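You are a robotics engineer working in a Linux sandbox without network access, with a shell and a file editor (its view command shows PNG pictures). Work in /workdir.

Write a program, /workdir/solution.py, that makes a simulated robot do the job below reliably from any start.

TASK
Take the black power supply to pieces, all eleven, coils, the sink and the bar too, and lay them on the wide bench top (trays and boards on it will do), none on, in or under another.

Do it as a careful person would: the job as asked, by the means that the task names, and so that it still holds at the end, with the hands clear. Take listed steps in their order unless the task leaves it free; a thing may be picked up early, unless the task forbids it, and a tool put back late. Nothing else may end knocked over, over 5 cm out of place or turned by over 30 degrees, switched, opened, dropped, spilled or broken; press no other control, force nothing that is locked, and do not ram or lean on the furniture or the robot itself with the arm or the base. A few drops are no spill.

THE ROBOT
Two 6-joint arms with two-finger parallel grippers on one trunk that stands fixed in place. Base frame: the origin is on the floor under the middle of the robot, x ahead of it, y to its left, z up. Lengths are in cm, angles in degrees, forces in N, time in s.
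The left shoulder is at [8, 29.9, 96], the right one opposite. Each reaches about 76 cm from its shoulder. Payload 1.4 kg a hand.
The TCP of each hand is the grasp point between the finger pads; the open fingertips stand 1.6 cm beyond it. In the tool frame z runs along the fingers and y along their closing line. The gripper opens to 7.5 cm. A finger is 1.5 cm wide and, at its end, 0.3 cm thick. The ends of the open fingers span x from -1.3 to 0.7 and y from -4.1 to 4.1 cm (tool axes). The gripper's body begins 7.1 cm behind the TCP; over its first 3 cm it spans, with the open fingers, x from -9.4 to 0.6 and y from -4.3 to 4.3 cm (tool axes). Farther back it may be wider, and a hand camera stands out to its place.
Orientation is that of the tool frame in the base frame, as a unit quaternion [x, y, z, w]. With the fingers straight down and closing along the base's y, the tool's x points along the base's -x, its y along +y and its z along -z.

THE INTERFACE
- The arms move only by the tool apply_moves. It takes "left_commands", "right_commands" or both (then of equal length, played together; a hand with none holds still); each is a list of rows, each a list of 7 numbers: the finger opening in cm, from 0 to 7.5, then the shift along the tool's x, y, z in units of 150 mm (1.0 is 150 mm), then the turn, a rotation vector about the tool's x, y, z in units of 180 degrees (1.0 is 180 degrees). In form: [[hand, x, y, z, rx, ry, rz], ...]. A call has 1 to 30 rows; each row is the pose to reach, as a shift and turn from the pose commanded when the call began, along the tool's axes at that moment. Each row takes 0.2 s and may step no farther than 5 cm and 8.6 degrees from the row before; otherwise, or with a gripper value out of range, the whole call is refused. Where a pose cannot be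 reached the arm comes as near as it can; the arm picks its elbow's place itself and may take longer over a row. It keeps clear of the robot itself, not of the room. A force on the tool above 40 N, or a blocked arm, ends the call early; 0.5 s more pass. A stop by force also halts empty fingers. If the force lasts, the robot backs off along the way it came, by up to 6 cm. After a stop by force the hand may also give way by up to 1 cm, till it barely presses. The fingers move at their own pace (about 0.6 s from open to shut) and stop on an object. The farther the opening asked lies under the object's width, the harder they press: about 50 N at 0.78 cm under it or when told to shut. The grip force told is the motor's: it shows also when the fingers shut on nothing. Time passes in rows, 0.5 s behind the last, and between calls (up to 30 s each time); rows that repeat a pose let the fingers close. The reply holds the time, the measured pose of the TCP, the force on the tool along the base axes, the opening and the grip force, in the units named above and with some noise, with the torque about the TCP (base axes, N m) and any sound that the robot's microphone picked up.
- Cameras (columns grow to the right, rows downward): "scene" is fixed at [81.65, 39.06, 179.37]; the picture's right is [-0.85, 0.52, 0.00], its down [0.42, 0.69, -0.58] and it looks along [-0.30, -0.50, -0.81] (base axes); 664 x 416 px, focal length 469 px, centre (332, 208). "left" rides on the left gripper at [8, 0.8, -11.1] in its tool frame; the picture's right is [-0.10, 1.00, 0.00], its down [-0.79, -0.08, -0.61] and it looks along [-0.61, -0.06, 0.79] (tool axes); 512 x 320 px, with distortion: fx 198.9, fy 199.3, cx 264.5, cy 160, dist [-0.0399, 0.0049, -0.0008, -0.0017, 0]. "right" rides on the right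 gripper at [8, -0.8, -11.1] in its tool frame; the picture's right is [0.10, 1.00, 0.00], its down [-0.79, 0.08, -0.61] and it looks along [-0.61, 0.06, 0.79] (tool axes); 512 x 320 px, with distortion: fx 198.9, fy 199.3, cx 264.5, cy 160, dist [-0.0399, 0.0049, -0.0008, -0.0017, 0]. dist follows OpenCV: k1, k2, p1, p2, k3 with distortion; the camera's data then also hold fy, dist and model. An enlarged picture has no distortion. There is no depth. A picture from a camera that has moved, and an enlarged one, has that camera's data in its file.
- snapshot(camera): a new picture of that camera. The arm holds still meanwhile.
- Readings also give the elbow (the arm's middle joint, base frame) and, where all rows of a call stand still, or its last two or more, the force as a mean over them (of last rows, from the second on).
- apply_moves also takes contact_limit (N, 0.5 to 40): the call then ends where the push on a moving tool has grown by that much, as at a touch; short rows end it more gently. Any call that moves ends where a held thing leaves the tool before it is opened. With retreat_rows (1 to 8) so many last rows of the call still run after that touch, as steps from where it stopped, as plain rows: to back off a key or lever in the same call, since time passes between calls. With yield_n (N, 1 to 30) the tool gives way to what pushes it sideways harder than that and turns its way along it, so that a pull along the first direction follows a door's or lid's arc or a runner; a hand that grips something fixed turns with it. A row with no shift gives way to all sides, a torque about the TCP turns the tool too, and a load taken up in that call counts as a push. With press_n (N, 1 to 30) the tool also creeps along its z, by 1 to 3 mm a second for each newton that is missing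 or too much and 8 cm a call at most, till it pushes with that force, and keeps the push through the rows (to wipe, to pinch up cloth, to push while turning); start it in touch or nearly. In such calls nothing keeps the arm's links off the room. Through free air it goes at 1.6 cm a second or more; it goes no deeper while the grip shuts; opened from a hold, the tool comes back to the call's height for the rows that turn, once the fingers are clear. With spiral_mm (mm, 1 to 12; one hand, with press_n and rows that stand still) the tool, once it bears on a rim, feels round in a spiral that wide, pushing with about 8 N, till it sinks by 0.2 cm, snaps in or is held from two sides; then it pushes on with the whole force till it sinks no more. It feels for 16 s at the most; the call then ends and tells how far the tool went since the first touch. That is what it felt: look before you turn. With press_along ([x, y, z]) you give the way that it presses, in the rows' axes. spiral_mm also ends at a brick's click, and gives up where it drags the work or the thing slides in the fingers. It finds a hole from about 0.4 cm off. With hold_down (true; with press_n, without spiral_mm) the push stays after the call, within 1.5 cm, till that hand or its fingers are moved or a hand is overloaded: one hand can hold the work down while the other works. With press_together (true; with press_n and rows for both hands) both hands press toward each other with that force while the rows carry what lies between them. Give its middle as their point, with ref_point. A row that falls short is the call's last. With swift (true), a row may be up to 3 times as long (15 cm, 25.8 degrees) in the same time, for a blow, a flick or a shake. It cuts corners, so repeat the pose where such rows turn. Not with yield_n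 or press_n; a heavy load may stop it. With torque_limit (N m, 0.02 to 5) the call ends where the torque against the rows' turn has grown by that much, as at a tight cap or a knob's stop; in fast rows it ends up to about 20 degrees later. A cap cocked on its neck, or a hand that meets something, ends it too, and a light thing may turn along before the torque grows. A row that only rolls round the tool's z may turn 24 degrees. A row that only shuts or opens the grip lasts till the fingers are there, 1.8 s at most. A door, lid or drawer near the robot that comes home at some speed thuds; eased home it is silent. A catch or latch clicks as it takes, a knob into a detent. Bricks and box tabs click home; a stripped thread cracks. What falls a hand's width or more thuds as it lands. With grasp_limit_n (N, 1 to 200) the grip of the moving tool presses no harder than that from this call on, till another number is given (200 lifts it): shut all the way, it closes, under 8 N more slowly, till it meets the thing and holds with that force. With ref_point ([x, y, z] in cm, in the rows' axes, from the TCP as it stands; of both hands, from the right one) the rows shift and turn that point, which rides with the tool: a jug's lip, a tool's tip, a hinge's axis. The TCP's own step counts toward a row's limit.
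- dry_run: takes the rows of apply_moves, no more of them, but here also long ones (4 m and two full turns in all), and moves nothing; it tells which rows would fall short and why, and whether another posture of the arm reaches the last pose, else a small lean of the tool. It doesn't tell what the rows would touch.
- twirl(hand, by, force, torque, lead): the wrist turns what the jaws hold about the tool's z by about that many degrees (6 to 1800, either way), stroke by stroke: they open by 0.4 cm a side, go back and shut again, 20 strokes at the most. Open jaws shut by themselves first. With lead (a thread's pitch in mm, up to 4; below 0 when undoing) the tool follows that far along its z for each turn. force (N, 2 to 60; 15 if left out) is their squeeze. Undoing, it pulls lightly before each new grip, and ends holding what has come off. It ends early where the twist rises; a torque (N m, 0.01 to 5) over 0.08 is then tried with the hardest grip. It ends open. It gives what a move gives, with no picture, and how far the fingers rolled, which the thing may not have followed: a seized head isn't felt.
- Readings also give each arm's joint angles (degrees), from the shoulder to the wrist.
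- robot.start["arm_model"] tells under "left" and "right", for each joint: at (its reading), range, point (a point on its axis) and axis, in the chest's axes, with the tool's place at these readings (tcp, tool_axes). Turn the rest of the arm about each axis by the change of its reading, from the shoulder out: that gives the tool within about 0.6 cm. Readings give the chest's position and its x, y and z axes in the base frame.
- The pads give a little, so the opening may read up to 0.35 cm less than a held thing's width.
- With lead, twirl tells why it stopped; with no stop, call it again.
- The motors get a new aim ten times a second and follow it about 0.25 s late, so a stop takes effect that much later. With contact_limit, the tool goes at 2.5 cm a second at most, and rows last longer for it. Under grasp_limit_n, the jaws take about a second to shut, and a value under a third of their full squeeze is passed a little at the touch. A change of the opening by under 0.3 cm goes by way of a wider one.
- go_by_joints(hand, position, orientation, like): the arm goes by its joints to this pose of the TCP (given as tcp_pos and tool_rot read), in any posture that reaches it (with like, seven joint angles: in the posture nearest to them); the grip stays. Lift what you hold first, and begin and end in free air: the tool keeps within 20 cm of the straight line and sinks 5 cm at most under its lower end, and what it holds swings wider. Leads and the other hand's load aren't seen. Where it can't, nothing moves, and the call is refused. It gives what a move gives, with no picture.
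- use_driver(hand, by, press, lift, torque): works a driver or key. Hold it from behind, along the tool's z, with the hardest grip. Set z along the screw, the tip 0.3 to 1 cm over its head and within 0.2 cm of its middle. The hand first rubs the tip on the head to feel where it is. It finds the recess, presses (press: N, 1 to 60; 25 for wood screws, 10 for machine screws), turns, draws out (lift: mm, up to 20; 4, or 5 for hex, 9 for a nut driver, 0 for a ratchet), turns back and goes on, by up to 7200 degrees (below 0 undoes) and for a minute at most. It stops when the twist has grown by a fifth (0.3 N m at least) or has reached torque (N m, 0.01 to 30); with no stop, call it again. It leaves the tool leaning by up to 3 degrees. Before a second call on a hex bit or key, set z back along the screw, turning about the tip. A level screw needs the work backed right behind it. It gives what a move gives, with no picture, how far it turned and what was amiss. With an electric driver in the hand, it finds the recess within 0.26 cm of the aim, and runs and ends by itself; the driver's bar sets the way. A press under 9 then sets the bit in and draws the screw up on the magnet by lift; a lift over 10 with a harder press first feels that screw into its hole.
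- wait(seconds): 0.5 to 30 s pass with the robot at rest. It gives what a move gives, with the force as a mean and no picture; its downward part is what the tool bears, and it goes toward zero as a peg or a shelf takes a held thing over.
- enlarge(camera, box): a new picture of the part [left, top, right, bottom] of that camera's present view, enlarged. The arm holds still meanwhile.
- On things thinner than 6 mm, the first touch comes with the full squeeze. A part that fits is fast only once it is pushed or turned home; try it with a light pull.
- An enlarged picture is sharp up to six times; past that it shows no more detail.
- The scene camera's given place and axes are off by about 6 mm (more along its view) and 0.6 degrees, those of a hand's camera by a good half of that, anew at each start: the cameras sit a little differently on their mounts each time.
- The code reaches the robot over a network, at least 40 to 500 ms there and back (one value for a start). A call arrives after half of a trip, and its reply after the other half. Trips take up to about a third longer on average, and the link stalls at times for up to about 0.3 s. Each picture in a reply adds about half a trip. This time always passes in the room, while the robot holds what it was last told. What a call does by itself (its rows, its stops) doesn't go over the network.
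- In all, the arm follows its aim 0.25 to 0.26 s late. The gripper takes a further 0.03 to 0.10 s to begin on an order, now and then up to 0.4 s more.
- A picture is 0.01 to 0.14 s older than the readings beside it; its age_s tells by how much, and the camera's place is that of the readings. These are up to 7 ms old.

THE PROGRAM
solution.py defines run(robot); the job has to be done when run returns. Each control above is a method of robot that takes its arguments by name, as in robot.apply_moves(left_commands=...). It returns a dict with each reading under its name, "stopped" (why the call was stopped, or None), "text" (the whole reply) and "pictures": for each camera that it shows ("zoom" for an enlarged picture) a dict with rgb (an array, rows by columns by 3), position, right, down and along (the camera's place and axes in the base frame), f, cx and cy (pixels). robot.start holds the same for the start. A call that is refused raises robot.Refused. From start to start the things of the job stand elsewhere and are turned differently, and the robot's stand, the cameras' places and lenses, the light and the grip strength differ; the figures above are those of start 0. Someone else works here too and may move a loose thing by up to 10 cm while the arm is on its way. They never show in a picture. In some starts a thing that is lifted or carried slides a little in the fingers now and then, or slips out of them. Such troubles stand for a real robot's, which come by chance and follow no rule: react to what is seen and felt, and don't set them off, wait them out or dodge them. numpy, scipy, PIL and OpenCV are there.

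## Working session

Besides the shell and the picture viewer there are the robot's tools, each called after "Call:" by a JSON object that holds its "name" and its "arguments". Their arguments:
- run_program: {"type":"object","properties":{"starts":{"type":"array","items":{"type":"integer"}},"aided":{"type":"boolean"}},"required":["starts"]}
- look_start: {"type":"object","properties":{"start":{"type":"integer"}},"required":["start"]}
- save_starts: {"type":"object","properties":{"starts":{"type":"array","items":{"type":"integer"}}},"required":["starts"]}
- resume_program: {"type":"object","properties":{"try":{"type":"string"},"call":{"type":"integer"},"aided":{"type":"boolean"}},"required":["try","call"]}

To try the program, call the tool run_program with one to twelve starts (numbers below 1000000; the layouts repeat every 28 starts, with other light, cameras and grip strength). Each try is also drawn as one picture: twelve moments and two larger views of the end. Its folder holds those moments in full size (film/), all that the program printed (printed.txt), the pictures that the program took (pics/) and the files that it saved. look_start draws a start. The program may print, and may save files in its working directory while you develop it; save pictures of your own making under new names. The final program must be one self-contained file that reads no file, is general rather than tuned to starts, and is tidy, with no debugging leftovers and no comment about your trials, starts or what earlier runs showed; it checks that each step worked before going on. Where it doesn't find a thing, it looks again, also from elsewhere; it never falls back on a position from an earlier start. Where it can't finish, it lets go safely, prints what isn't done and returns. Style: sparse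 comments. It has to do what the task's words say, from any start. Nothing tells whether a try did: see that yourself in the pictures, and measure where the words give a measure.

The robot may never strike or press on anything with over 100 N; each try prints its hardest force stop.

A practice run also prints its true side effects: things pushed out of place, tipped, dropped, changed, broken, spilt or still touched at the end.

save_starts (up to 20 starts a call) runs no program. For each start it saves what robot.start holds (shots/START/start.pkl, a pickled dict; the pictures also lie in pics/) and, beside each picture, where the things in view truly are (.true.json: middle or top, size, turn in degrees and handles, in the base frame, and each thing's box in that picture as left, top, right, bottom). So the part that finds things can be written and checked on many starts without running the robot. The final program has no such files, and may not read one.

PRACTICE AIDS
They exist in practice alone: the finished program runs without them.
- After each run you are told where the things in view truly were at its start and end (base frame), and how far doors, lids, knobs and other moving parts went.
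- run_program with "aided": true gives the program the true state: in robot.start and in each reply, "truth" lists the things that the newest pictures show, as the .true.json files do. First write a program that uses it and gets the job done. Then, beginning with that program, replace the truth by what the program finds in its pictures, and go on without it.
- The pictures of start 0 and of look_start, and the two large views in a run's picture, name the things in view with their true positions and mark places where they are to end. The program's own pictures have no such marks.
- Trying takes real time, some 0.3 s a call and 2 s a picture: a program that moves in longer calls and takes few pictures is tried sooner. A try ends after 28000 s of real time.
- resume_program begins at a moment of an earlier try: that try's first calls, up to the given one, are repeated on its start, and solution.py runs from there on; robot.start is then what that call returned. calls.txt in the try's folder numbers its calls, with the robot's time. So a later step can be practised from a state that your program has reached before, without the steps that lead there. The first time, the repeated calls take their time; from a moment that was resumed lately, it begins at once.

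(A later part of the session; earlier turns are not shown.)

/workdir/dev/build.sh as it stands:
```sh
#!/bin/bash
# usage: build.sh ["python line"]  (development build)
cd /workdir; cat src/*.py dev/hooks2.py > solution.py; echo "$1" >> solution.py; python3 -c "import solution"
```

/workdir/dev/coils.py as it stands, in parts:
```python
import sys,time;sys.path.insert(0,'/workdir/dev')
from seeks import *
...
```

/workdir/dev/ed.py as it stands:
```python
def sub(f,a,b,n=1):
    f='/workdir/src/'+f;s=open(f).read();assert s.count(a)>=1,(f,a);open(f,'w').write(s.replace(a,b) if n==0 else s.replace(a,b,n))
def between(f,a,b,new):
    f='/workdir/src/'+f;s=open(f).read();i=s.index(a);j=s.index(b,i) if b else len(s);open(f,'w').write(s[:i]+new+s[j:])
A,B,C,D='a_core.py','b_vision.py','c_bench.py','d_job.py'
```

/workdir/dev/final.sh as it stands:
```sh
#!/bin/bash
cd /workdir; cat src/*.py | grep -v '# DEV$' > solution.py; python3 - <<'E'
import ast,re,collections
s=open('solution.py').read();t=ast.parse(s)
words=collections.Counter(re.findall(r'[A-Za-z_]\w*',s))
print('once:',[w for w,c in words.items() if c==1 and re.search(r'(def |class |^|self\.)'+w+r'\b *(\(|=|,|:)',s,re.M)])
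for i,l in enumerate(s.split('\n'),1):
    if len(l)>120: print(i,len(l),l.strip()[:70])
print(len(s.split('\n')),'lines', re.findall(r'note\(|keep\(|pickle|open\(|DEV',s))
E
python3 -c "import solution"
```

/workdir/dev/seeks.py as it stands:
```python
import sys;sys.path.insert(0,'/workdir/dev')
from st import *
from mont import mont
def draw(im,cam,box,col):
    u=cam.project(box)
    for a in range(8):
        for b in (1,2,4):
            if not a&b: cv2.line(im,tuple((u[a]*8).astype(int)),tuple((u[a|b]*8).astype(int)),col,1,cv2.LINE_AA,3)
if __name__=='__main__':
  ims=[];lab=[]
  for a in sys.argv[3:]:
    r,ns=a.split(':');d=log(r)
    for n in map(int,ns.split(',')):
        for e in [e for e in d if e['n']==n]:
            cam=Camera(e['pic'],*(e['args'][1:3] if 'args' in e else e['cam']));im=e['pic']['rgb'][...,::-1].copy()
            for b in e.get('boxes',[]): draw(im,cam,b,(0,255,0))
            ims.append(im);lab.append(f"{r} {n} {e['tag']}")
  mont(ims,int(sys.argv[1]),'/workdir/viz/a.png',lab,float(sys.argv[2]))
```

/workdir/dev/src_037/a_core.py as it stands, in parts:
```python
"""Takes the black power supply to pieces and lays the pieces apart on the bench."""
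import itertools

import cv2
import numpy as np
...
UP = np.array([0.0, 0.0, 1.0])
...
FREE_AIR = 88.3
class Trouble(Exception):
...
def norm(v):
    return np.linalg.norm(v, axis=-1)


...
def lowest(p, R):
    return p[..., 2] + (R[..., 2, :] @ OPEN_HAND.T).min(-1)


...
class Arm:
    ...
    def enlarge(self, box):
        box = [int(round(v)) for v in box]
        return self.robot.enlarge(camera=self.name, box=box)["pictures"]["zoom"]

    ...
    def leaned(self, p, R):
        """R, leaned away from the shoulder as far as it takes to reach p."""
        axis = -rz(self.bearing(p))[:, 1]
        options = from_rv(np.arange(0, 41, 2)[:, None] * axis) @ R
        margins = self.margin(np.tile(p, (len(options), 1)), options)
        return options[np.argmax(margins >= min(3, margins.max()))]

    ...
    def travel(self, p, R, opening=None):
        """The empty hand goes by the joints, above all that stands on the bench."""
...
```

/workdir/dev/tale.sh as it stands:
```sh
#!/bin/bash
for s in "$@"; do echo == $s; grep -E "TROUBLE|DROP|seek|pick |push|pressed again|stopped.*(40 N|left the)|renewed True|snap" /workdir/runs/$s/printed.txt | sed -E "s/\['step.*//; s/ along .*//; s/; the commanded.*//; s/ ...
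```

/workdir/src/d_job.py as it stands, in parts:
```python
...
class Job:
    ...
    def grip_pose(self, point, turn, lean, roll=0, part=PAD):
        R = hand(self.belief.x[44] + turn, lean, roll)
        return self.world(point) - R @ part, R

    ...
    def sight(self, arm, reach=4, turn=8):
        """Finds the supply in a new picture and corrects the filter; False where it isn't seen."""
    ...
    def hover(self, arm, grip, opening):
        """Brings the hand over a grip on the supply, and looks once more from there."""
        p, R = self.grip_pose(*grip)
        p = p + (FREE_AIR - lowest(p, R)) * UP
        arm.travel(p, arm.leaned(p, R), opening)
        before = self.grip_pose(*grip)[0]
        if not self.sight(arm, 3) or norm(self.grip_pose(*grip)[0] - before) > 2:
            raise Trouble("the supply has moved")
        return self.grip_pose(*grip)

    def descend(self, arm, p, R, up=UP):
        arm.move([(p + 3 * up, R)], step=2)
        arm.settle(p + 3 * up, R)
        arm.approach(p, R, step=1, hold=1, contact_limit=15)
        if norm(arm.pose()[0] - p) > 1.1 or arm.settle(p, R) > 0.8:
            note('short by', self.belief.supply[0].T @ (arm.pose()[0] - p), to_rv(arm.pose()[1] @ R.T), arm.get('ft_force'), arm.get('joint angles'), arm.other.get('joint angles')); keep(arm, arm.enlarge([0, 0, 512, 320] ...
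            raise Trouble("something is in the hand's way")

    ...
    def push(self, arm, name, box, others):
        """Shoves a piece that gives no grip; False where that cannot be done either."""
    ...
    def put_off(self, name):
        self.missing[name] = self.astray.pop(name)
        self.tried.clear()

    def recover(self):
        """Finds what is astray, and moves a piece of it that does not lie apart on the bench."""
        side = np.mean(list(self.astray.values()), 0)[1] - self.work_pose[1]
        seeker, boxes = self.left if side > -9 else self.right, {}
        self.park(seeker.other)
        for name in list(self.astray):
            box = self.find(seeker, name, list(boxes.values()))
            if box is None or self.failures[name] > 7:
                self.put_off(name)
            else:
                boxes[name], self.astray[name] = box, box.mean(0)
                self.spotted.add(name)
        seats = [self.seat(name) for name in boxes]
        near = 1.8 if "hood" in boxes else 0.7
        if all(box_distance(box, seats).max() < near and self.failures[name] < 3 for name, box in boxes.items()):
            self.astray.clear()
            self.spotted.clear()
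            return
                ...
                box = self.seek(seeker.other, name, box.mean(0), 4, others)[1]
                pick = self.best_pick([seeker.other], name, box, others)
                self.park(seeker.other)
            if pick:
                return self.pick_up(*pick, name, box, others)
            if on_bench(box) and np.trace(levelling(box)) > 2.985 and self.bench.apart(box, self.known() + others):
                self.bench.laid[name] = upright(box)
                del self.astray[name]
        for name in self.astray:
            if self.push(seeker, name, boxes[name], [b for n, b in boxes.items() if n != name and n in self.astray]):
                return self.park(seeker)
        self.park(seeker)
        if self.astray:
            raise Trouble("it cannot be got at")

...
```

View /workdir/viz/a.png

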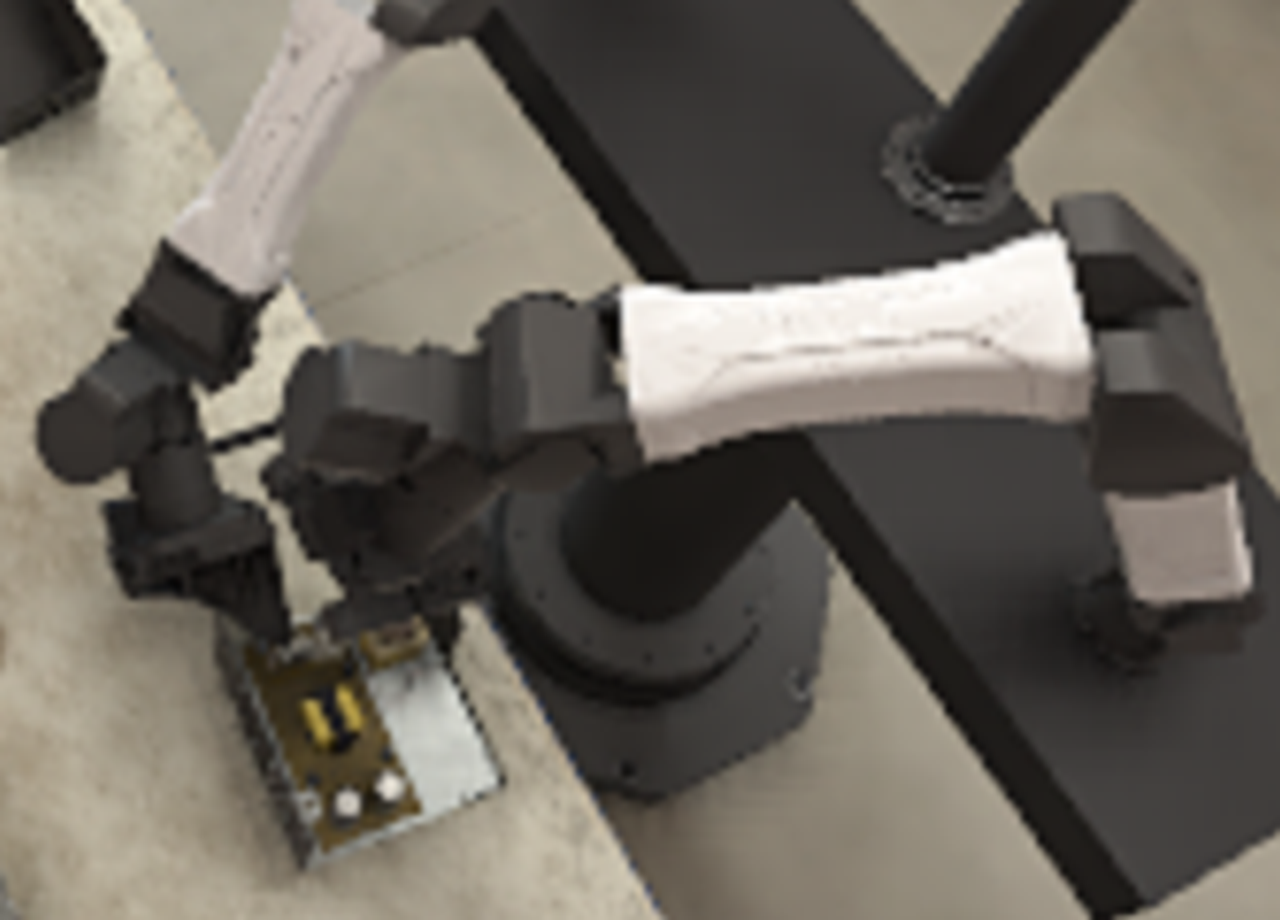

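```bash
cd /workdir && dev/build.sh "RESUME='/workdir/runs/050_start316/state_277.pkl'
def _run(robot):
    J=Job(robot);a=J.left;x,P=J.belief.x.copy(),J.belief.P.copy();p,R=a.aim()
    def s(tag):
        J.belief.x[:],J.belief.P[:]=x,P
        note(tag,a.get('ft_force'),a.get('wrist_torque'),a.read()[0]-a.cmd[0],to_rv(a.read()[1]@a.cmd[1].T),a.get('joint angles'));J.sight(a,3);J.belief.x[:],J.belief.P[:]=x,P
    s('rest');a.grip(5.2,5);s('rest')
    for by in ((0,0,3),(0,0,0),(0,0,-2.5),(-3,0,0),(3,0,0),(0,3,0),(0,0,0)):
        a.move([(p+by,R)],step=1.5);s(by)
    a.travel(*a.viewpoint(J.world(5*UP),27,20),7.5);s('look');a.travel(p,R,5.2);s('back');s('again');a.grip(5.2,5);s('rest')
"
```

```text
(no output)
```

Call:
{"name": "resume_program", "arguments": {"try": "050_start316", "call": 277, "aided": true}}

```text
start 316: the program ran to its end; ended at 553 s after 25 calls; force stops 0; side effects: st board is still touched; picture: runs/051_start316/film.png
truly, at the start (base frame, cm): wide bench top top [60.0, -2.0, 76.0], turned -90.0 degrees; black supply chassis middle [50.9, 13.9, 80.1], turned -40.0 degrees; dusty supply fan middle [45.0, 11.6, 80.2], turned -40.0 degrees; black supply hood middle [50.9, 13.9, 81.4], turned -40.0 degrees; brass hood screw middle [51.0, 21.8, 84.9], turned -40.0 degrees; brass hood screw middle [50.7, 5.9, 84.9], turned -40.0 degrees; dust brush middle [70.0, 33.0, 76.8], turned -86.0 degrees; thumb screw middle [74.2, 15.0, 84.9], turned -90.0 degrees
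truly, at the end (base frame, cm): wide bench top top [60.0, -2.0, 76.0], turned -90.0 degrees; black supply chassis middle [48.9, 13.5, 80.1], turned -95.0 degrees; supply circuit board middle [50.9, 13.3, 78.7], turned -95.0 degrees; comb heat sink middle [50.5, 9.1, 79.4], turned -95.0 degrees; dusty supply fan middle [54.2, 51.7, 80.0], turned -24.0 degrees; leaved steel core middle [44.9, 9.5, 78.8], turned -95.0 degrees; taped choke coil middle [45.0, 10.7, 79.3], turned -95.0 degrees; taped choke coil middle [44.8, 8.2, 79.3], turned -95.0 degrees; leaved steel bar middle [44.9, 9.5, 81.9], turned -95.0 degrees; black supply hood middle [52.1, -42.3, 81.0], turned 7.0 degrees; brass hood screw middle [49.8, 57.5, 77.1], turned 13.0 degrees; thumb screw middle [74.2, 15.0, 84.9], turned -90.0 degrees; dead supply board middle [79.5, 10.0, 79.2], turned -90.0 degrees; supply hood middle [80.0, 10.0, 80.4], turned -90.0 degrees; pliers middle [75.4, -12.8, 76.8], turned -15.0 degrees; dead power supply middle [79.5, 10.0, 80.1], turned -90.0 degrees
truly, parts that move: supply fan wheel turns from 0 (shut) to 360 (open) degrees: 0 at the start, 0 to 0 on the way, 0 at the end
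 again [ 2.6 -1.8  1.1] [0.02 0.05 0.01] [0.19 0.07 0.22] [0.04 0.37 0.14] [30.1 26.   0.  88.8 41.  97.4 24.2]
[23 550] sight l score 0.56 share 0.61 surprise 3.4 [-0.11  0.03  0.13]
[24 553] rest [ 1.  -0.7  0.7] [ 0.01  0.03 -0.01] [0.08 0.07 0.06] [0.18 0.48 0.05] [30.1 26.1  0.  89.  40.9 97.4 24.2]
[25 553] sight l score 0.56 share 0.60 surprise 3.6 [-0.11  0.03  0.14]
[25 553] end wall 51
```

```bash
cd /workdir; cut -c1-200 runs/051_start316/printed.txt | head -30
```

```text
[1 531] rest [ 0.8 -0.6  1.1] [0.01 0.03 0.01] [0.36 0.03 0.11] [-0.16 -0.1  -0.12] [30.  26.   0.  89.1 40.2 97.4 23.9]
[2 531] sight l score 0.57 share 0.60 surprise 4.5 [-0.13  0.07  0.17]
[3 533] rest [ 1.1 -0.2 -0.3] [ 0.02  0.02 -0.04] [0.31 0.03 0.1 ] [-0.05 -0.1  -0.09] [30.  26.   0.  89.2 40.2 97.4 23.9]
[4 533] sight l score 0.57 share 0.61 surprise 4.3 [-0.13  0.06  0.16]
[5 535] (0, 0, 3) [-1.4  0.5 -0.5] [-0.04  0.01 -0.02] [ 0.04  0.16 -0.53] [ 0.35  0.71 -0.15] [30.  25.3  0.  84.7 46.3 97.4 23.9]
[6 535] sight l score 0.57 share 0.62 surprise 4.3 [-0.08  0.12  0.13]
[7 536] (0, 0, 0) [-1.6  1.3 -0.4] [ 0.04  0.05 -0.03] [0.18 0.06 0.38] [-0.16 -0.21 -0.11] [30.1 25.4  0.  89.4 40.3 97.4 23.9]
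[8 536] sight l score 0.57 share 0.59 surprise 6.1 [-0.13  0.06  0.23]
[9 538] (0, 0, -2.5) [0.6 0.2 1.6] [ 0.    0.03 -0.01] [0.14 0.06 0.35] [-0.16 -0.21 -0.11] [30.1 26.7  0.  93.4 35.2 97.4 24. ]
[10 538] sight l score 0.56 share 0.61 surprise 7.7 [-0.19  0.03  0.24]
[11 540] (-3, 0, 0) [ 0.7 -0.6  0.4] [0.06 0.01 0.01] [ 0.22 -0.05 -0.09] [ 0.3   0.09 -0.18] [32.4 20.7  0.  97.3 38.  98.4 26.1]
[12 540] sight l score 0.56 share 0.58 surprise 6.8 [-0.21 -0.01  0.23]
[13 542] (3, 0, 0) [-2.3  0.6 -0.5] [-0.03 -0.01  0.03] [-0.13  0.03  0.1 ] [-0.15 -0.31  0.05] [28.5 30.8  0.  81.9 42.1 97.1 22.5]
[14 542] sight l score 0.43 share 0.56 surprise 5.1 [ 0.12 -0.04  0.23]
[15 544] (0, 3, 0) [ 2.  -1.2 -0.3] [-0.05  0.04  0.01] [-0.02 -0.1  -0.16] [0.28 0.37 0.04] [26.7 22.9  0.  94.3 38.2 96.6 20.8]
[16 544] sight l score 0.52 share 0.57 surprise 7.7 [-0.04 -0.04  0.17]
[17 546] (0, 0, 0) [-1.6  1.7 -0.5] [-0.02 -0.03  0.  ] [-0.03  0.2  -0.02] [-0.1  -0.2   0.13] [30.1 25.2  0.  90.7 39.5 97.6 24.1]
[18 546] sight l score 0.56 share 0.61 surprise 5.3 [-0.1   0.08  0.21]
[19 548] look [-3.6  1.8 -1.8] [ 0.   -0.01 -0.01] [ 0.21 -0.11  0.16] [-0.17 -1.    0.06] [22.5 44.3  0.  45.5 77.1 91.3 20.1]
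[20 548] sight l score 0.38 share 0.60 surprise 269.9 [-0.1  -0.91 -0.9 ]
[21 550] back [ 2.6 -1.8  1.1] [0.02 0.05 0.01] [0.19 0.07 0.22] [0.04 0.37 0.14] [30.1 26.   0.  88.8 41.  97.4 24.2]
[22 550] sight l score 0.31 share 0.59 surprise 329.2 [0.32 0.93 0.95]
[22 550] again [ 2.6 -1.8  1.1] [0.02 0.05 0.01] [0.19 0.07 0.22] [0.04 0.37 0.14] [30.1 26.   0.  88.8 41.  97.4 24.2]
[23 550] sight l score 0.56 share 0.61 surprise 3.4 [-0.11  0.03  0.13]
[24 553] rest [ 1.  -0.7  0.7] [ 0.01  0.03 -0.01] [0.08 0.07 0.06] [0.18 0.48 0.05] [30.1 26.1  0.  89.  40.9 97.4 24.2]
[25 553] sight l score 0.56 share 0.60 surprise 3.6 [-0.11  0.03  0.14]
[25 553] end wall 51
                                                                                                                                                                                                        
```

```bash
cd /workdir && dev/build.sh "RESUME='/workdir/runs/050_start316/state_277.pkl'
def _run(robot):
    J=Job(robot);a=J.left;x,P=J.belief.x.copy(),J.belief.P.copy();p,R=a.aim()
    def s(tag):
        J.belief.x[:],J.belief.P[:]=x,P
        note(tag);J.sight(a,3);J.belief.x[:],J.belief.P[:]=x,P
    for d in (.08,.2,.35):
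        a.travel(*a.viewpoint(J.world(5*UP),27,20),7.5);time.sleep(d);s(d);a.travel(p,R,5.2);time.sleep(d);s(d)
"
```

```text
(no output)
```

Call:
{"name": "resume_program", "arguments": {"try": "050_start316", "call": 277, "aided": true}}

```text
start 316: the program ran to its end; ended at 543 s after 13 calls; force stops 0; side effects: st board is still touched; picture: runs/052_start316/film.png
truly, at the start (base frame, cm): wide bench top top [60.0, -2.0, 76.0], turned -90.0 degrees; black supply chassis middle [50.9, 13.9, 80.1], turned -40.0 degrees; dusty supply fan middle [45.0, 11.6, 80.2], turned -40.0 degrees; black supply hood middle [50.9, 13.9, 81.4], turned -40.0 degrees; brass hood screw middle [51.0, 21.8, 84.9], turned -40.0 degrees; brass hood screw middle [50.7, 5.9, 84.9], turned -40.0 degrees; dust brush middle [70.0, 33.0, 76.8], turned -86.0 degrees; thumb screw middle [74.2, 15.0, 84.9], turned -90.0 degrees
truly, at the end (base frame, cm): wide bench top top [60.0, -2.0, 76.0], turned -90.0 degrees; black supply chassis middle [48.9, 13.5, 80.1], turned -95.0 degrees; supply circuit board middle [50.9, 13.3, 78.7], turned -95.0 degrees; comb heat sink middle [50.5, 9.1, 79.4], turned -95.0 degrees; dusty supply fan middle [54.2, 51.7, 80.0], turned -24.0 degrees; leaved steel core middle [44.9, 9.5, 78.8], turned -95.0 degrees; taped choke coil middle [45.0, 10.7, 79.3], turned -95.0 degrees; taped choke coil middle [44.8, 8.2, 79.3], turned -95.0 degrees; leaved steel bar middle [44.9, 9.5, 81.9], turned -95.0 degrees; black supply hood middle [52.1, -42.3, 81.0], turned 7.0 degrees; brass hood screw middle [49.8, 57.5, 77.1], turned 13.0 degrees; thumb screw middle [74.2, 15.0, 84.9], turned -90.0 degrees; dead supply board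 middle [79.5, 10.0, 79.2], turned -90.0 degrees; supply hood middle [80.0, 10.0, 80.4], turned -90.0 degrees; pliers middle [75.4, -12.8, 76.8], turned -15.0 degrees; dead power supply middle [79.5, 10.0, 80.1], turned -90.0 degrees
e 0.56 surprise 290.0 [0.25 0.92 0.92]
[6 536] 0.2
[7 536] sight l score 0.48 share 0.66 surprise 116.3 [ 0.14 -0.21 -0.32]
[8 538] 0.2
[9 538] sight l score 0.37 share 0.56 surprise 127.1 [0.17 0.65 0.65]
[10 540] 0.35
[11 540] sight l score 0.52 share 0.64 surprise 7.0 [ 0.19 -0.08 -0.05]
[12 543] 0.35
[13 543] sight l score 0.54 share 0.60 surprise 8.1 [-0.06  0.2   0.26]
[13 543] end wall 30
```

```bash
cd /workdir; cut -c1-200 runs/052_start316/printed.txt | head -14
```

```text
[2 532] 0.08
[3 532] sight l score 0.41 share 0.64 surprise 352.9 [ 0.12 -0.32 -0.58]
[4 534] 0.08
[5 534] sight l score 0.30 share 0.56 surprise 290.0 [0.25 0.92 0.92]
[6 536] 0.2
[7 536] sight l score 0.48 share 0.66 surprise 116.3 [ 0.14 -0.21 -0.32]
[8 538] 0.2
[9 538] sight l score 0.37 share 0.56 surprise 127.1 [0.17 0.65 0.65]
[10 540] 0.35
[11 540] sight l score 0.52 share 0.64 surprise 7.0 [ 0.19 -0.08 -0.05]
[12 543] 0.35
[13 543] sight l score 0.54 share 0.60 surprise 8.1 [-0.06  0.2   0.26]
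[13 543] end wall 30
                                                                                                                                                                                                        
```

```bash
cd /workdir && cat > /tmp/e.py <<'E'
import sys;sys.path.insert(0,'/workdir/dev')
from ed import *
sub(A,"import itertools\n","import itertools\nimport time\n")
sub(A,"""        box = [int(round(v)) for v in box]
""","""        time.sleep(0.7)  # Picture and readings agree only once the arm is at rest.
        box = [int(round(v)) for v in box]
""")
between(D,"""        p, R = self.grip_pose(*grip)
        p = p + (FREE_AIR - lowest(p, R)) * UP""","    def descend(self","""        before, R = self.grip_pose(*grip)
        for height in (FREE_AIR, FREE_AIR + 3):
            p = before + (height - lowest(before, R)) * UP
            arm.travel(p, arm.leaned(p, R), opening)
            if self.sight(arm, 3) and norm(self.grip_pose(*grip)[0] - before) < 2:
                return self.grip_pose(*grip)
        raise Trouble("the supply has moved")

""")
E
python3 /tmp/e.py; dev/build.sh ""; dev/tale.sh 050_start314 | cut -c1-170 | tail -42; cat src/c_search.py
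```

```text
== 050_start314
135 >> stopped in row 18 (left hand): the held thing left the tool|135 TROUBLE it slipped |148 seek 13 1.58 [41.34 14.88 76.59]|157 seek 4 1.63 [41.23 14.7 76.47]|157 pic


# Colours against the bench's, as logarithms: lightness, red over green, yellow over blue.
BLACK, GREY, SILVER, BROWN = (-1.35, 0, -0.07), (-0.7, 0, -0.02), (-0.35, 0.02, 0.02), (-0.8, 0.08, 0.1)
BEIGE, YELLOW, RUST = (-0.4, 0.05, 0.18), (-0.5, 0.08, 0.72), (-1.0, 0.4, 0.85)
MUSTARD, BRASS = (-0.7, 0.12, 0.45), [(-0.6, 0.26, 1.0), (-1.5, 0.3, 0.9), (-0.2, 0.12, 0.6)]
SHADE = [(-0.25, 0.01, 0.04), (-0.6, 0.03, 0.09)]
TONE_STEP, TONE_BINS = np.array([0.2, 0.03, 0.05]), (16, 32, 32)


def likeness(tone, colours):
    total = 0
    for colour in colours:
        spread = np.array([0.33, 0.035, 0.05]) + np.abs(colour) * [0, 0.2, 0.1]
        total += np.exp(-0.5 * (((tone - colour) / spread) ** 2).sum(-1)) * (TONE_STEP / spread).prod() / 15.7
    return total / len(colours)


class Body:
    """A piece as coloured boxes, given at its seat in the supply, with points on its faces and edges."""

    def __init__(self, boxes, *colours):
        self.seat = corners(bounds(boxes)).mean(0)
        self.parts = [corners(b) - self.seat for b in boxes]
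        self.hull = corners(bounds(boxes)) - self.seat
        self.colours = colours + colours[-1:] * (len(boxes) - len(colours))
        self.size = box_axes(self.hull)[1]
        spacing = np.sqrt(self.size @ np.roll(self.size, 1) / 60)
        skin, rims, axes = [], [], np.eye(3)
        for part, box in enumerate(self.parts):
            size, middle = box_axes(box)[1], box.mean(0)
            n = np.maximum(np.round(size / spacing), 1).astype(int)
            cells = lattice(*[(-half, half, m) for half, m in zip(size * (n - 1) / n / 2, n)])
            for k, s in itertools.product(range(3), (-1, 1)):
                i, j = (k + 1) % 3, (k + 2) % 3
                for p in middle + np.unique(cells * (1 - axes[k]), axis=0) + s * axes[k] * size / 2:
                    if box_distance(p + 0.03 * s * axes[k], self.parts) > 0:
                        skin.append((p, s * axes[k] * (size / n)[[i, j]].prod(), part))
                for t, a in itertools.product((-1, 1), np.unique(cells[:, k])):
                    p = middle + a * axes[k] + (s * axes[i] + t * axes[j]) * size / 2
                    rims.append((p, axes[k] * size / n, s * axes[i], t * axes[j]))
        self.skin, self.normals, self.part = map(np.array, zip(*skin))
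        self.rim, self.along, *self.sides = np.swapaxes(rims, 0, 1)
        self.inner = np.vstack([box.mean(0) + np.maximum(box_axes(box)[1] / 2 - 0.45, 0) * lattice(*[(-1, 1, 4)] * 3)
                                for box in self.parts[:3]])

    def parts_in(self, box):
        return [part @ box_axes(box)[0] + box.mean(0) for part in self.parts]


BODIES = {name: Body([(x - 0.58, x + 0.58, y - 0.58, y + 0.58, 8.5, 10)], BRASS) for name, (x, y) in SCREWS.items()}
BODIES.update({
    "hood": Body([(-7.5, 7.5, -7, 7, 8.3, 8.4), (-7.5, -7.4, -7, 7, 0.3, 8.3), (7.4, 7.5, -7, 7, 0.3, 8.3),
                  (-1.6, 1.6, -0.12, 0.12, 8.4, 10.6)], [BLACK]),
    "fan": Body(PIECES["fan"], [BLACK]),
    "bar": Body(PIECES["bar"], [BROWN]),
    "sink": Body(PIECES["sink"], [SILVER, GREY, GREY, BLACK]),
    "coils": Body(PIECES["coils"][:1], [BEIGE, YELLOW, YELLOW, RUST]),
    "second coil": Body(PIECES["coils"][1:], [BEIGE, YELLOW, YELLOW, RUST]),
    "core": Body(PIECES["core"], [BROWN]),
    "board": Body(PIECES["board"] + [(x - 0.8, x + 0.8, y - 0.8, y + 0.8, 1, 4.4) for x, y in CAPS],
                  [MUSTARD], [BLACK, YELLOW], [YELLOW], [BLACK]),
})


def halves(pair):
    half = (pair[2] - pair[0]) / 2
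    return [pair - np.outer([0, 0, 1, 1] * 2, half), pair + np.outer([1, 1, 0, 0] * 2, half)]


def log_colours(cam):
    rgb = cam.pic["rgb"].astype(np.float32)
    return np.log(cv2.resize(rgb, None, fx=0.5, fy=0.5, interpolation=cv2.INTER_AREA) + 12)


def cast(cam, boxes):
    """For the picture at half its size: the rays, their depth, and which box each meets (-1: the bench)."""
    rays = cam.ray(np.dstack(np.indices(np.array(cam.pic["rgb"].shape[:2]) // 2)[::-1]) * 2 + 0.5)
    depth = (BENCH_Z - cam.c[2]) / np.minimum(rays[..., 2], -0.01)
    shown = np.full(depth.shape, -1)
    for i, box in enumerate(boxes):
        axes, size = box_axes(box)
        d, c = rays @ axes.T + 1e-9, axes @ (box.mean(0) - cam.c)
        near, far = (c / d - np.abs(size / 2 / d)).max(2), (c / d + np.abs(size / 2 / d)).min(2)
        hit = (0 < near) & (near < far) & (near < depth)
        depth[hit], shown[hit] = near[hit], i
    return rays, depth, shown


def change(cam, boxes, past):
    """How each pixel on the boxes differs from earlier pictures (inf: not known), in all and shadows aside; its box."""
    rays, depth, shown = cast(cam, boxes)
    points, now = cam.c + rays * depth[..., None], log_colours(cam)
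    light = now.mean(2)
    noise = 0.01 + 0.25 * (cv2.blur(light ** 2, (5, 5)) - cv2.blur(light, (5, 5)) ** 2)
    least = np.full((2, *depth.shape), np.inf)
    alike = [(old, then) for old, then in past if unit(old.c - then[0].mean(0)) @ unit(cam.c - then[0].mean(0)) > 0.93]
    for old, then in alike[:-3][:1] + alike[-3:]:
        u = (old.project(points) / 2 - 0.25).astype(np.float32)
        farthest = cv2.remap(cv2.dilate(cast(old, then)[1], np.ones((3, 3))), u, None, cv2.INTER_NEAREST)
        known = (shown >= 0) & ((points - old.c) @ old.R[2] < farthest + 0.3)
        if known.sum() > 500:
            image = log_colours(old)
            now_as_then = now + np.median((cv2.remap(image, u, None, cv2.INTER_LINEAR) - now)[known], 0)
            for shift in lattice((-1.5, 1.5, 7), (-1.5, 1.5, 7)).astype(np.float32):
                d = cv2.remap(image, u + shift, None, cv2.INTER_LINEAR) - now_as_then
                darker, hue = d.mean(2), d[..., 0] - d[..., 2]
                shade = darker.clip(0, 0.8)
                miss = [cv2.blur(v ** 2 + 2 * (np.abs(hue) - k).clip(0) ** 2, (5, 5))
                        for v, k in ((darker, 0), (darker - shade, 0.2 * shade))]
                least = np.where(known, np.minimum(least, miss / noise), least)
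    return *np.sqrt(np.abs(least)), shown


class View:
    """A picture weighed pixel by pixel: does it look more like the body than like the known thing it should show?"""

    def __init__(self, cam, body, fixed, loose, seat, past, bench):
        self.cam = cam
        rgb, (rays, self.depth, shown) = log_colours(cam), cast(cam, fixed + loose)
        bare, clutter, fingers = -1, -2, -3
        shown[(shown == bare) & bench.at(bench.clutter(fixed[0]), cam.c + rays * self.depth[..., None])] = clutter
        across, down = np.moveaxis(rays @ cam.R[:2].T, 2, 0)
        shown[(down > -0.05) & (np.abs(np.abs(across) - 0.28 - 0.5 * down) < 0.08 + 0.5 * down)] = fingers
        self.depth[shown == fingers] = 0

        # What looks as it did earlier is not the body, unless it is the body in its seat.
        differs, unlike, box = change(cam, fixed + seat, past)
        self.differs = differs  # DEV
        in_seat, same = box >= len(fixed), np.clip(2 * (1.1 - differs), 0, 1)
        other = np.interp(differs, (1.1, 2.1), (0, 0.3)) + np.interp(unlike, (1.1, 5), (0, 0.5))
        other *= np.isfinite(differs) & (shown < len(fixed))
        self.edges = edge_maps(cam.pic, 1)
        self.edges *= cv2.resize(cv2.erode(same * ~in_seat, np.ones((3, 3))), None, fx=2, fy=2) < 0.5

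        rgb = cv2.morphologyEx(rgb, cv2.MORPH_OPEN, np.ones((3, 3)))
        white = np.percentile(rgb[shown == bare if np.sum(shown == bare) > 300 else shown > fingers], 65, 0)
        tone = (rgb - white) @ [[1 / 3, 1, 0.5], [1 / 3, -1, 0.5], [1 / 3, 0, -1]]
        bins = np.ravel_multi_index((tone / TONE_STEP + [12, 10, 7]).astype(int).T, TONE_BINS, mode="clip").T
        usual, trust = 0.8 * likeness(tone, SHADE) * (shown == bare), np.where(in_seat | (other > 0.25), 0.02, 1)
        for label in np.unique(shown):
            counts = np.bincount(bins[shown == label], trust[shown == label], np.prod(TONE_BINS)).reshape(TONE_BINS)
            near = cv2.dilate((shown == label).astype(np.uint8), np.ones((11, 11) if label >= len(fixed) else (5, 5)))
            usual = np.maximum(usual, near * gaussian_filter(counts / counts.sum(), 1.0).ravel()[bins])
        odds = [np.log((likeness(tone, colours) + 1e-4) / (usual + 1e-4)) for colours in body.colours]
        odds = np.clip(np.array(odds) + 0.7, -1.2, np.where((shown == clutter) | (shown >= len(fixed)), 0, 2))
        self.odds = odds + np.where(in_seat, same * (1.5 - odds), same * (-1.2 - odds) + other * (2 - odds))

    def lookup(self, points):
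        """Rows, columns, whether the points show, and the points in the camera's axes."""
        v = (points - self.cam.c) @ self.cam.R.T
        u = self.cam.f * v[..., :2] / np.maximum(v[..., 2:], 0.5) + self.cam.centre + 0.5
        inside = self.cam.inside(u, 1)
        column, row = np.moveaxis((u * inside[..., None]).astype(np.int32), -1, 0)
        return row, column, inside & (v[..., 2] < self.depth[row // 2, column // 2] + 0.5), v

    def behind(self, v, body, R, t):
        """Whether the body, at R and t, hides these points, given in the camera's axes."""
        c, d = mv(tr(R), t - self.cam.c)[:, None], v @ (self.cam.R @ R) + 1e-9
        return (c / d - np.abs(body.size / 2 / d)).max(2) < (c / d + np.abs(body.size / 2 / d)).min(2).clip(max=1)

    def score(self, body, R, t, edges=True, twin=None):
        eye = mv(tr(R), self.cam.c - t)
        row, column, shows, v = self.lookup(body.skin @ tr(R) + t[:, None])
        facing = np.maximum(eye @ body.normals.T - (body.skin * body.normals).sum(1), 0) / norm(eye)[:, None]
        if twin:
            facing *= ~self.behind(v, body, *twin)
        total = (np.where(shows, self.odds[body.part, row // 2, column // 2], -0.3) * facing).sum(1)
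        total /= norm(body.normals).sum() / 4
        if edges:
            row, column, shows, v = self.lookup(body.rim @ tr(R) + t[:, None])
            d = body.along @ tr(self.cam.R @ R)
            d = d[..., :2] - v[..., :2] * d[..., 2:] / v[..., 2:]
            direction = np.round(np.arctan2(d[..., 1], d[..., 0]) / np.pi * 8 + 4).astype(int) % 8
            shows &= np.not_equal(*[eye @ side.T > (body.rim * side).sum(1) for side in body.sides])
            if twin:
                shows &= ~self.behind(v, body, *twin)
            total += ((self.edges[direction, row, column] - 0.15) * shows * norm(d)).sum(1) / norm(body.along).sum() * 3
        return total


class Field:
    """Distances to the bench and the solids on it, about a centre."""

    def __init__(self, solids, centre, span):
        n = int(4 * span) + 1
        self.grid = lattice((-span, span, n), (-span, span, n), (0, 20, 41)) + [*centre[:2], BENCH_Z]
        self.gaps = box_distance(self.grid, solids).reshape(n, n, 41).swapaxes(0, 1)

    def at(self, points):
        gaps = map_coordinates(self.gaps, np.moveaxis(points - self.grid[0], -1, 0) * 2, order=1, mode="nearest")
        return np.minimum(gaps, points[..., 2] - BENCH_Z)

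    def sunk(self, inner):
        """The share of a body's inner points that lie in something solid."""
        return np.clip(1 - self.at(inner) / 0.3, 0, 1).mean(-1)


def search(body, views, solids, centre, reach, play, twins=False):
    """Score and box of the body's likeliest resting pose near the centre. With twins, it leaves room for another."""
    rng, field = np.random.default_rng(0), Field(solids, centre, reach + np.ceil(body.size.max() / 2))

    def score(R, t, edges=True, twin=None):
        # t holds the place, then a small shift for the error of each view.
        seen = [view.score(body, R, t[:, 0] + t[:, k], edges, twin) - 0.4 * norm(t[:, k] / play) ** 2
                for k, view in enumerate(views, 1)]
        gap = field.at(np.vstack([body.skin, *body.parts]) @ tr(R) + t[:, :1]).min(1)
        sunk = field.sunk(body.inner @ tr(R) + t[:, :1])
        tilt = np.arccos(np.minimum(np.abs(R[:, 2]).max(1), 1))
        unlikely = np.maximum(0.25 * (gap - 0.3), -gap - 0.3).clip(0) + 2 * sunk + 0.4 * np.minimum(tilt, 0.25)
        return np.mean(seen, 0) - unlikely

    def together(R, t):
        scores = np.array([score(R[:, k], t[:, k], True, (R[:, 1 - k], t[:, 1 - k, 0])) for k in (0, 1)])
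        inner = body.inner @ tr(R[:, 0]) + t[:, 0, :1] - t[:, 1, :1]
        overlap = np.clip((body.size / 2 - np.abs(inner @ R[:, 1])).min(2) + 0.2, 0, 0.5).mean(1)
        return scores.max(0) + np.maximum(scores.min(0) - 8 * overlap, 0.2)

    def climb(R, t, merit, count, rounds, stride):
        best = merit(R, t)
        order = np.argsort(-best)[:count]
        R, t, best = R[order], t[order], best[order]
        spread = np.c_[[0.3 + body.size.max() / 8] + [0.5 * play * (stride < 0.5)] * len(views)]
        for _ in range(rounds):
            scale = stride * rng.random(R.shape[:-2] + (1,))
            S = from_rv((rng.normal(0, 30, R.shape[:-1]) * scale).reshape(-1, 3)).reshape(R.shape) @ R
            s = t + rng.normal(0, 1, t.shape) * scale[..., None] * spread
            new = merit(S, s)
            better = new > best
            R[better], t[better], best[better] = S[better], s[better], new[better]
        return R, t

    grid, support = field.grid, field.at(field.grid)
    places = grid[(support > 0.2) & (support < body.size.max() / 2 + 0.5) & (norm((grid - centre)[:, :2]) < reach)]
    votes = 0
    for view in views:
        row, column, shows, _ = view.lookup(places)
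        blur = int(np.median(body.size) * view.cam.f / norm(view.cam.c - centre) / 3) + 1
        votes += np.where(shows, cv2.blur(view.odds.max(0), (blur, blur))[row // 2, column // 2], -0.3)
    chance = np.exp(votes / (0.25 + body.size.max() / 8))
    t = np.zeros((2400, len(views) + 1, 3))
    t[:, 0] = rng.choice(places, len(t), p=chance / chance.sum())
    R = Rotation.random(len(t), rng).as_matrix()
    R[::2] = rz(rng.uniform(0, 360, len(t) // 2)) @ rng.choice(Rotation.create_group("O").as_matrix(), len(t) // 2)
    R[::4] = rz(rng.uniform(0, 360, len(t) // 4))
    for stage in ((2400, 2, 1), (600, 8, 0.7)):
        R, t = climb(R, t, lambda R, t: score(R, t, False), *stage)
    if twins:
        pairs = rng.integers(len(R), size=(20000, 2))
        pairs = pairs[np.argsort(np.abs(norm(t[pairs[:, 0], 0] - t[pairs[:, 1], 0]) - body.size.mean()))[:2500]]
        R, t = R[pairs], t[pairs]
    for stage in ((200, 24, 0.45), (60, 60, 0.25), (16, 100, 0.1)):
        R, t = climb(R, t, together if twins else score, *stage)
    if twins: print('twins', together(R[:1], t[:1]), t[0, :, 0]); globals()['TW'] = body.hull @ tr(R[0]) + t[0, :, :1]  # DEV
    R, t = (R[0], t[0]) if twins else (R, t)
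    best = score(R, t)
    return best.max(), body.hull @ R[best.argmax()].T + t[best.argmax(), 0]


def search_hood(cams, centre):
    """Finds the hood by its labels, however it is tilted: a score and its box."""
    rng, top, found = np.random.default_rng(0), HOOD_TOP * UP, []
    for cam, tilt in itertools.product(cams, lattice((-28, 28, 3), (-28, 28, 3), (0, 0, 1))):
        image, T = brightness(cam.pic), from_rv(tilt)
        start = cam.into(T, np.r_[centre[:2], BENCH_Z + 3 * tilt.any()] + top - T @ top)
        best = match_hood(start, image, 14, range(0, 360, 10), 0.4)
        for _ in range(120):
            T = from_rv(rng.normal(0, (5, 5, 2)))
            new = match_hood(best[1].into(T, top - T @ top + rng.normal(0, 0.8) * UP), image, 1.5, [0], 0.2)
            best = max(best, new, key=lambda match: match[0])
        seen, fits, _ = fit_hood(best[1], image, np.diag([4, 4, 4, 10, 10, 10]) ** 2)
        found.append((fits.mean(), (corners(HOOD) - seen.c) @ seen.R.T @ cam.R + cam.c))
    return max(found, key=lambda f: f[0])
```

```bash
cd /workdir && grep -n "DROP\|seek\|twins\|TROUBLE\|=====\|pick" runs/050_start314/printed.txt | cut -c1-170 | tail -32; cat dev/coils.py | head -40
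```

```text
32:[135 224] TROUBLE it slipped ['step:2012', 'unscrew:1612', 'lay:1516', 'check_hold:1341'] w 0.0 7.49
38:[141 234] ===== recover [ 42.28   2.09 -98.29] ['near screw'] wall 309
39:[148 243] seek near screw left [42.46 27.33 79.  ] 13 1.58 [41.34 14.88 76.59] [ 0.02 -1.    0.02]
43:[157 256] seek near screw left [41.34 14.88 76.59] 4 1.63 [41.23 14.7  76.47] [1.   0.06 0.02]
44:[157 256] pick near screw left -6.9 pad [-0.03 -0.01  0.48] along [ 0.16 -0.46 -0.87] close [0.97 0.23 0.06] up [-0.06 -0.01  1.  ] 1.2 2.0
50:[176 296] ===== hood [ 42.37   2.18 -97.98]  wall 392
65:[203 338] TROUBLE it slipped ['step:2014', 'lift_hood:1641', 'lay:1516', 'check_hold:1341'] w 7.48 0.01
71:[208 344] ===== recover [ 42.35   2.41 -97.65] ['hood'] wall 449
72:[215 353] seek hood right [ 41.48 -23.63  79.  ] 13 0.70 [ 40.51 -15.85  80.7 ] [ 0.01 -0.    1.  ]
73:[221 367] seek hood right [ 41.92 -10.61  79.  ] 13 0.75 [ 40.74 -15.8   80.89] [ 0. -0.  1.]
74:[227 381] seek hood right [42.35  2.41 79.  ] 13 0.47 [39.57 -9.09 81.46] [-0.03 -0.04  1.  ]
75:[233 404] seek hood right [ 40.74 -15.8   80.89] 4 0.80 [ 40.55 -15.73  80.86] [ 0.   -0.01  1.  ]
76:[233 404] pick hood right 1.0 pad [0.02 0.02 4.35] along [-0. -0. -1.] close [-0.99 -0.17  0.01] up [0.01 0.   1.  ] 0.2 1.6
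80:[250 444] ===== fan [ 42.35   2.41 -97.65]  wall 596
94:[287 510] ===== bar [ 42.21   2.42 -97.68]  wall 696
103:[311 552] ===== sink [ 42.21   2.33 -97.51]  wall 769
112:[334 593] ===== coils [ 42.18   2.3  -97.32]  wall 836
120:[351 626] DROP coils [39.49  3.33 89.56]
122:[354 630] TROUBLE it slipped ['step:2018', 'take_out:1692', 'lay:1516', 'check_hold:1341'] w 0.0 0.0
128:[361 644] ===== recover [ 42.19   2.35 -97.31] ['coils', 'second coil'] wall 913
132:twins [2.63] [[37.46  4.78 78.83]
134:[371 655] seek coils left [42.19  2.35 79.  ] 13 1.94 [37.46  4.78 78.83] [-0.05 -0.49 -0.87]
138:twins [2.32] [[37.75  4.28 78.22]
140:[380 676] seek coils left [37.46  4.78 78.83] 4 2.12 [37.75  4.28 78.22] [ 0.93 -0.22 -0.29]
144:[389 696] seek second coil left [42.21  2.41 79.  ] 13 0.12 [37.81  2.14 81.02] [-0.02 -1.    0.02]
145:[395 711] seek second coil left [55.5   3.21 79.  ] 13 -0.09 [59.36 -6.57 77.15] [ 1.   -0.03 -0.03]
146:[401 725] seek second coil left [48.76 18.8  79.  ] 13 -0.18 [62.33 17.19 78.87] [-0.66  0.6   0.45]
147:[407 740] seek second coil left [32.5 18.8 79. ] 13 -0.12 [38.42  4.92 81.87] [0.95 0.29 0.12]
151:[416 755] seek second coil left [32.5   3.21 79.  ] 13 -0.07 [40.77  2.05 77.93] [ 0.03 -0.01  1.  ]
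152:[422 769] seek second coil left [ 32.5  -12.38  79.  ] 13 -0.15 [36.53  2.99 82.22] [-0.09  0.09 -0.99]
153:[428 784] seek second coil left [ 48.76 -12.38  79.  ] 13 -0.21 [ 59.89 -15.38  78.13] [-0.83  0.54 -0.13]
154:[428 784] TROUBLE put off second coil
import sys,time;sys.path.insert(0,'/workdir/dev')
from seeks import *
# first close seek of stray coils, again: both coils from the same pictures
ims=[]
for r in sys.argv[1:]:
    r,*k=r.split(':');d=log(r);ns=sorted({e['n'] for e in d if e['tag']=='seek' and e['args'][0]=='coils' and (e['args'][5]==4 or '243' in r)})
    for n in [ns[int(i)] for i in k or [0]]:
        J=job(r,n-1);es=[e for e in d if e['n']==n and e['tag']=='seek'];J.belief.x=es[0]['x']
        name,_,_,solids,centre,reach=es[0]['args'];play=es[0].get('play',.35);cams=[Camera(e['pic'],*e['args'][1:3]) for e in es]
        tru={tuple(t['centre']):(t['yaw'],t['tilt']) for e in d if 0<=n-e['n']<9 for t in things_of(e) if 'taped' in t['name']}
        ch=[t['centre'] for e in d[::-1] if e['n']<=n for t in things_of(e) if 'chassis' in t['name']][0];off=np.r_[J.belief.x[42:44]-ch[:2],0]
        T=np.array(list(tru))+off
        vs=[J.view(c,name,[]) for c in cams]
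        seat=[np.mean([v.score(BODIES[m],J.belief.supply[0][None],J.seat(m).mean(0)[None]) for v in [J.view(c,m,[J.seat('coils')]*(m!='coils' and '243' in r)) for c in cams]]) for m in('coils','second coil')]
        s,a=search(BODIES['coils'],vs,J.solids(),centre,reach,play,True)
        s2,b=search(BODIES['second coil'],[J.view(c,'second coil',[a]) for c in cams],J.solids()+[a],centre,max(reach,6),play)
        print(r,n,'seat',np.array(seat),'| %.2f miss %.1f | %.2f miss %.1f'%(s,norm(T-a.mean(0)).min(),s2,norm(T-b.mean(0)).min()),'apart %.1f'%norm(T[0]-T[-1]),list(tru.values()),T.round(1).tolist())
        for c in cams:
            im=c.pic['rgb'][...,::-1].copy();draw(im,c,a,(0,255,0));draw(im,c,b,(0,0,255));[draw(im,c,x,(255,0,0)) for x in S.TW if norm((x-a).mean(0))>.01];ims.append(cv2.resize(im,(320,200),interpolation=cv2.INTER_AREA))
mont(ims,6,'/workdir/viz/a.png',None,1)
```

```bash
cd /workdir && cat > /tmp/e.py <<'E'
import sys;sys.path.insert(0,'/workdir/dev')
from ed import *
sub(D,"""            if box is None or self.failures[name] > 7:
                self.put_off(name)
""","""            if box is None and boxes:  # The other coil may hide it.
                continue
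            if box is None or self.failures[name] > 7:
                self.put_off(name)
""")
sub(D,"""        for name in self.astray:
            if self.push(seeker, name, boxes[name], [b for n, b in boxes.items() if n != name and n in self.astray]):
""","""        boxes = {name: box for name, box in boxes.items() if name in self.astray}
        for name, box in boxes.items():
            if self.push(seeker, name, box, [b for n, b in boxes.items() if n != name]):
""")
E
python3 /tmp/e.py; dev/final.sh; dev/build.sh "LIMIT=2400"; cat dev/ends.py
```

```text
once: []
2054 lines []
import sys,pickle,glob,numpy as np
N=['black supply chassis','black supply hood','brass hood screw','dusty supply fan','leaved steel bar','comb heat sink','taped choke coil','leaved steel core','supply circuit board']
for d in sorted(glob.glob(f'/workdir/runs/{sys.argv[1]}*')):
    L=pickle.load(open(d+'/log.pkl','rb'));last={}
    for e in L:
        T=e['truth'];T=T.get('things',[]) if isinstance(T,dict) else T or []
        for n in N:
            l=[t for t in T if t['name']==n]
            if len(l)==(2 if 'screw' in n or 'coil' in n else 1): last[n]=(e['n'],l)
    print(d[-8:],'last call',L[-1]['n'],[(n.split()[-1],k,t['centre'],t['tilt'],t['foot_top_z'][0]) for n,(k,l) in last.items() for t in l if abs(t['foot_top_z'][0]-76)>.15 or min(t['tilt']%90,-t['tilt']%90)>2],[n for n in N if n not in last])
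```

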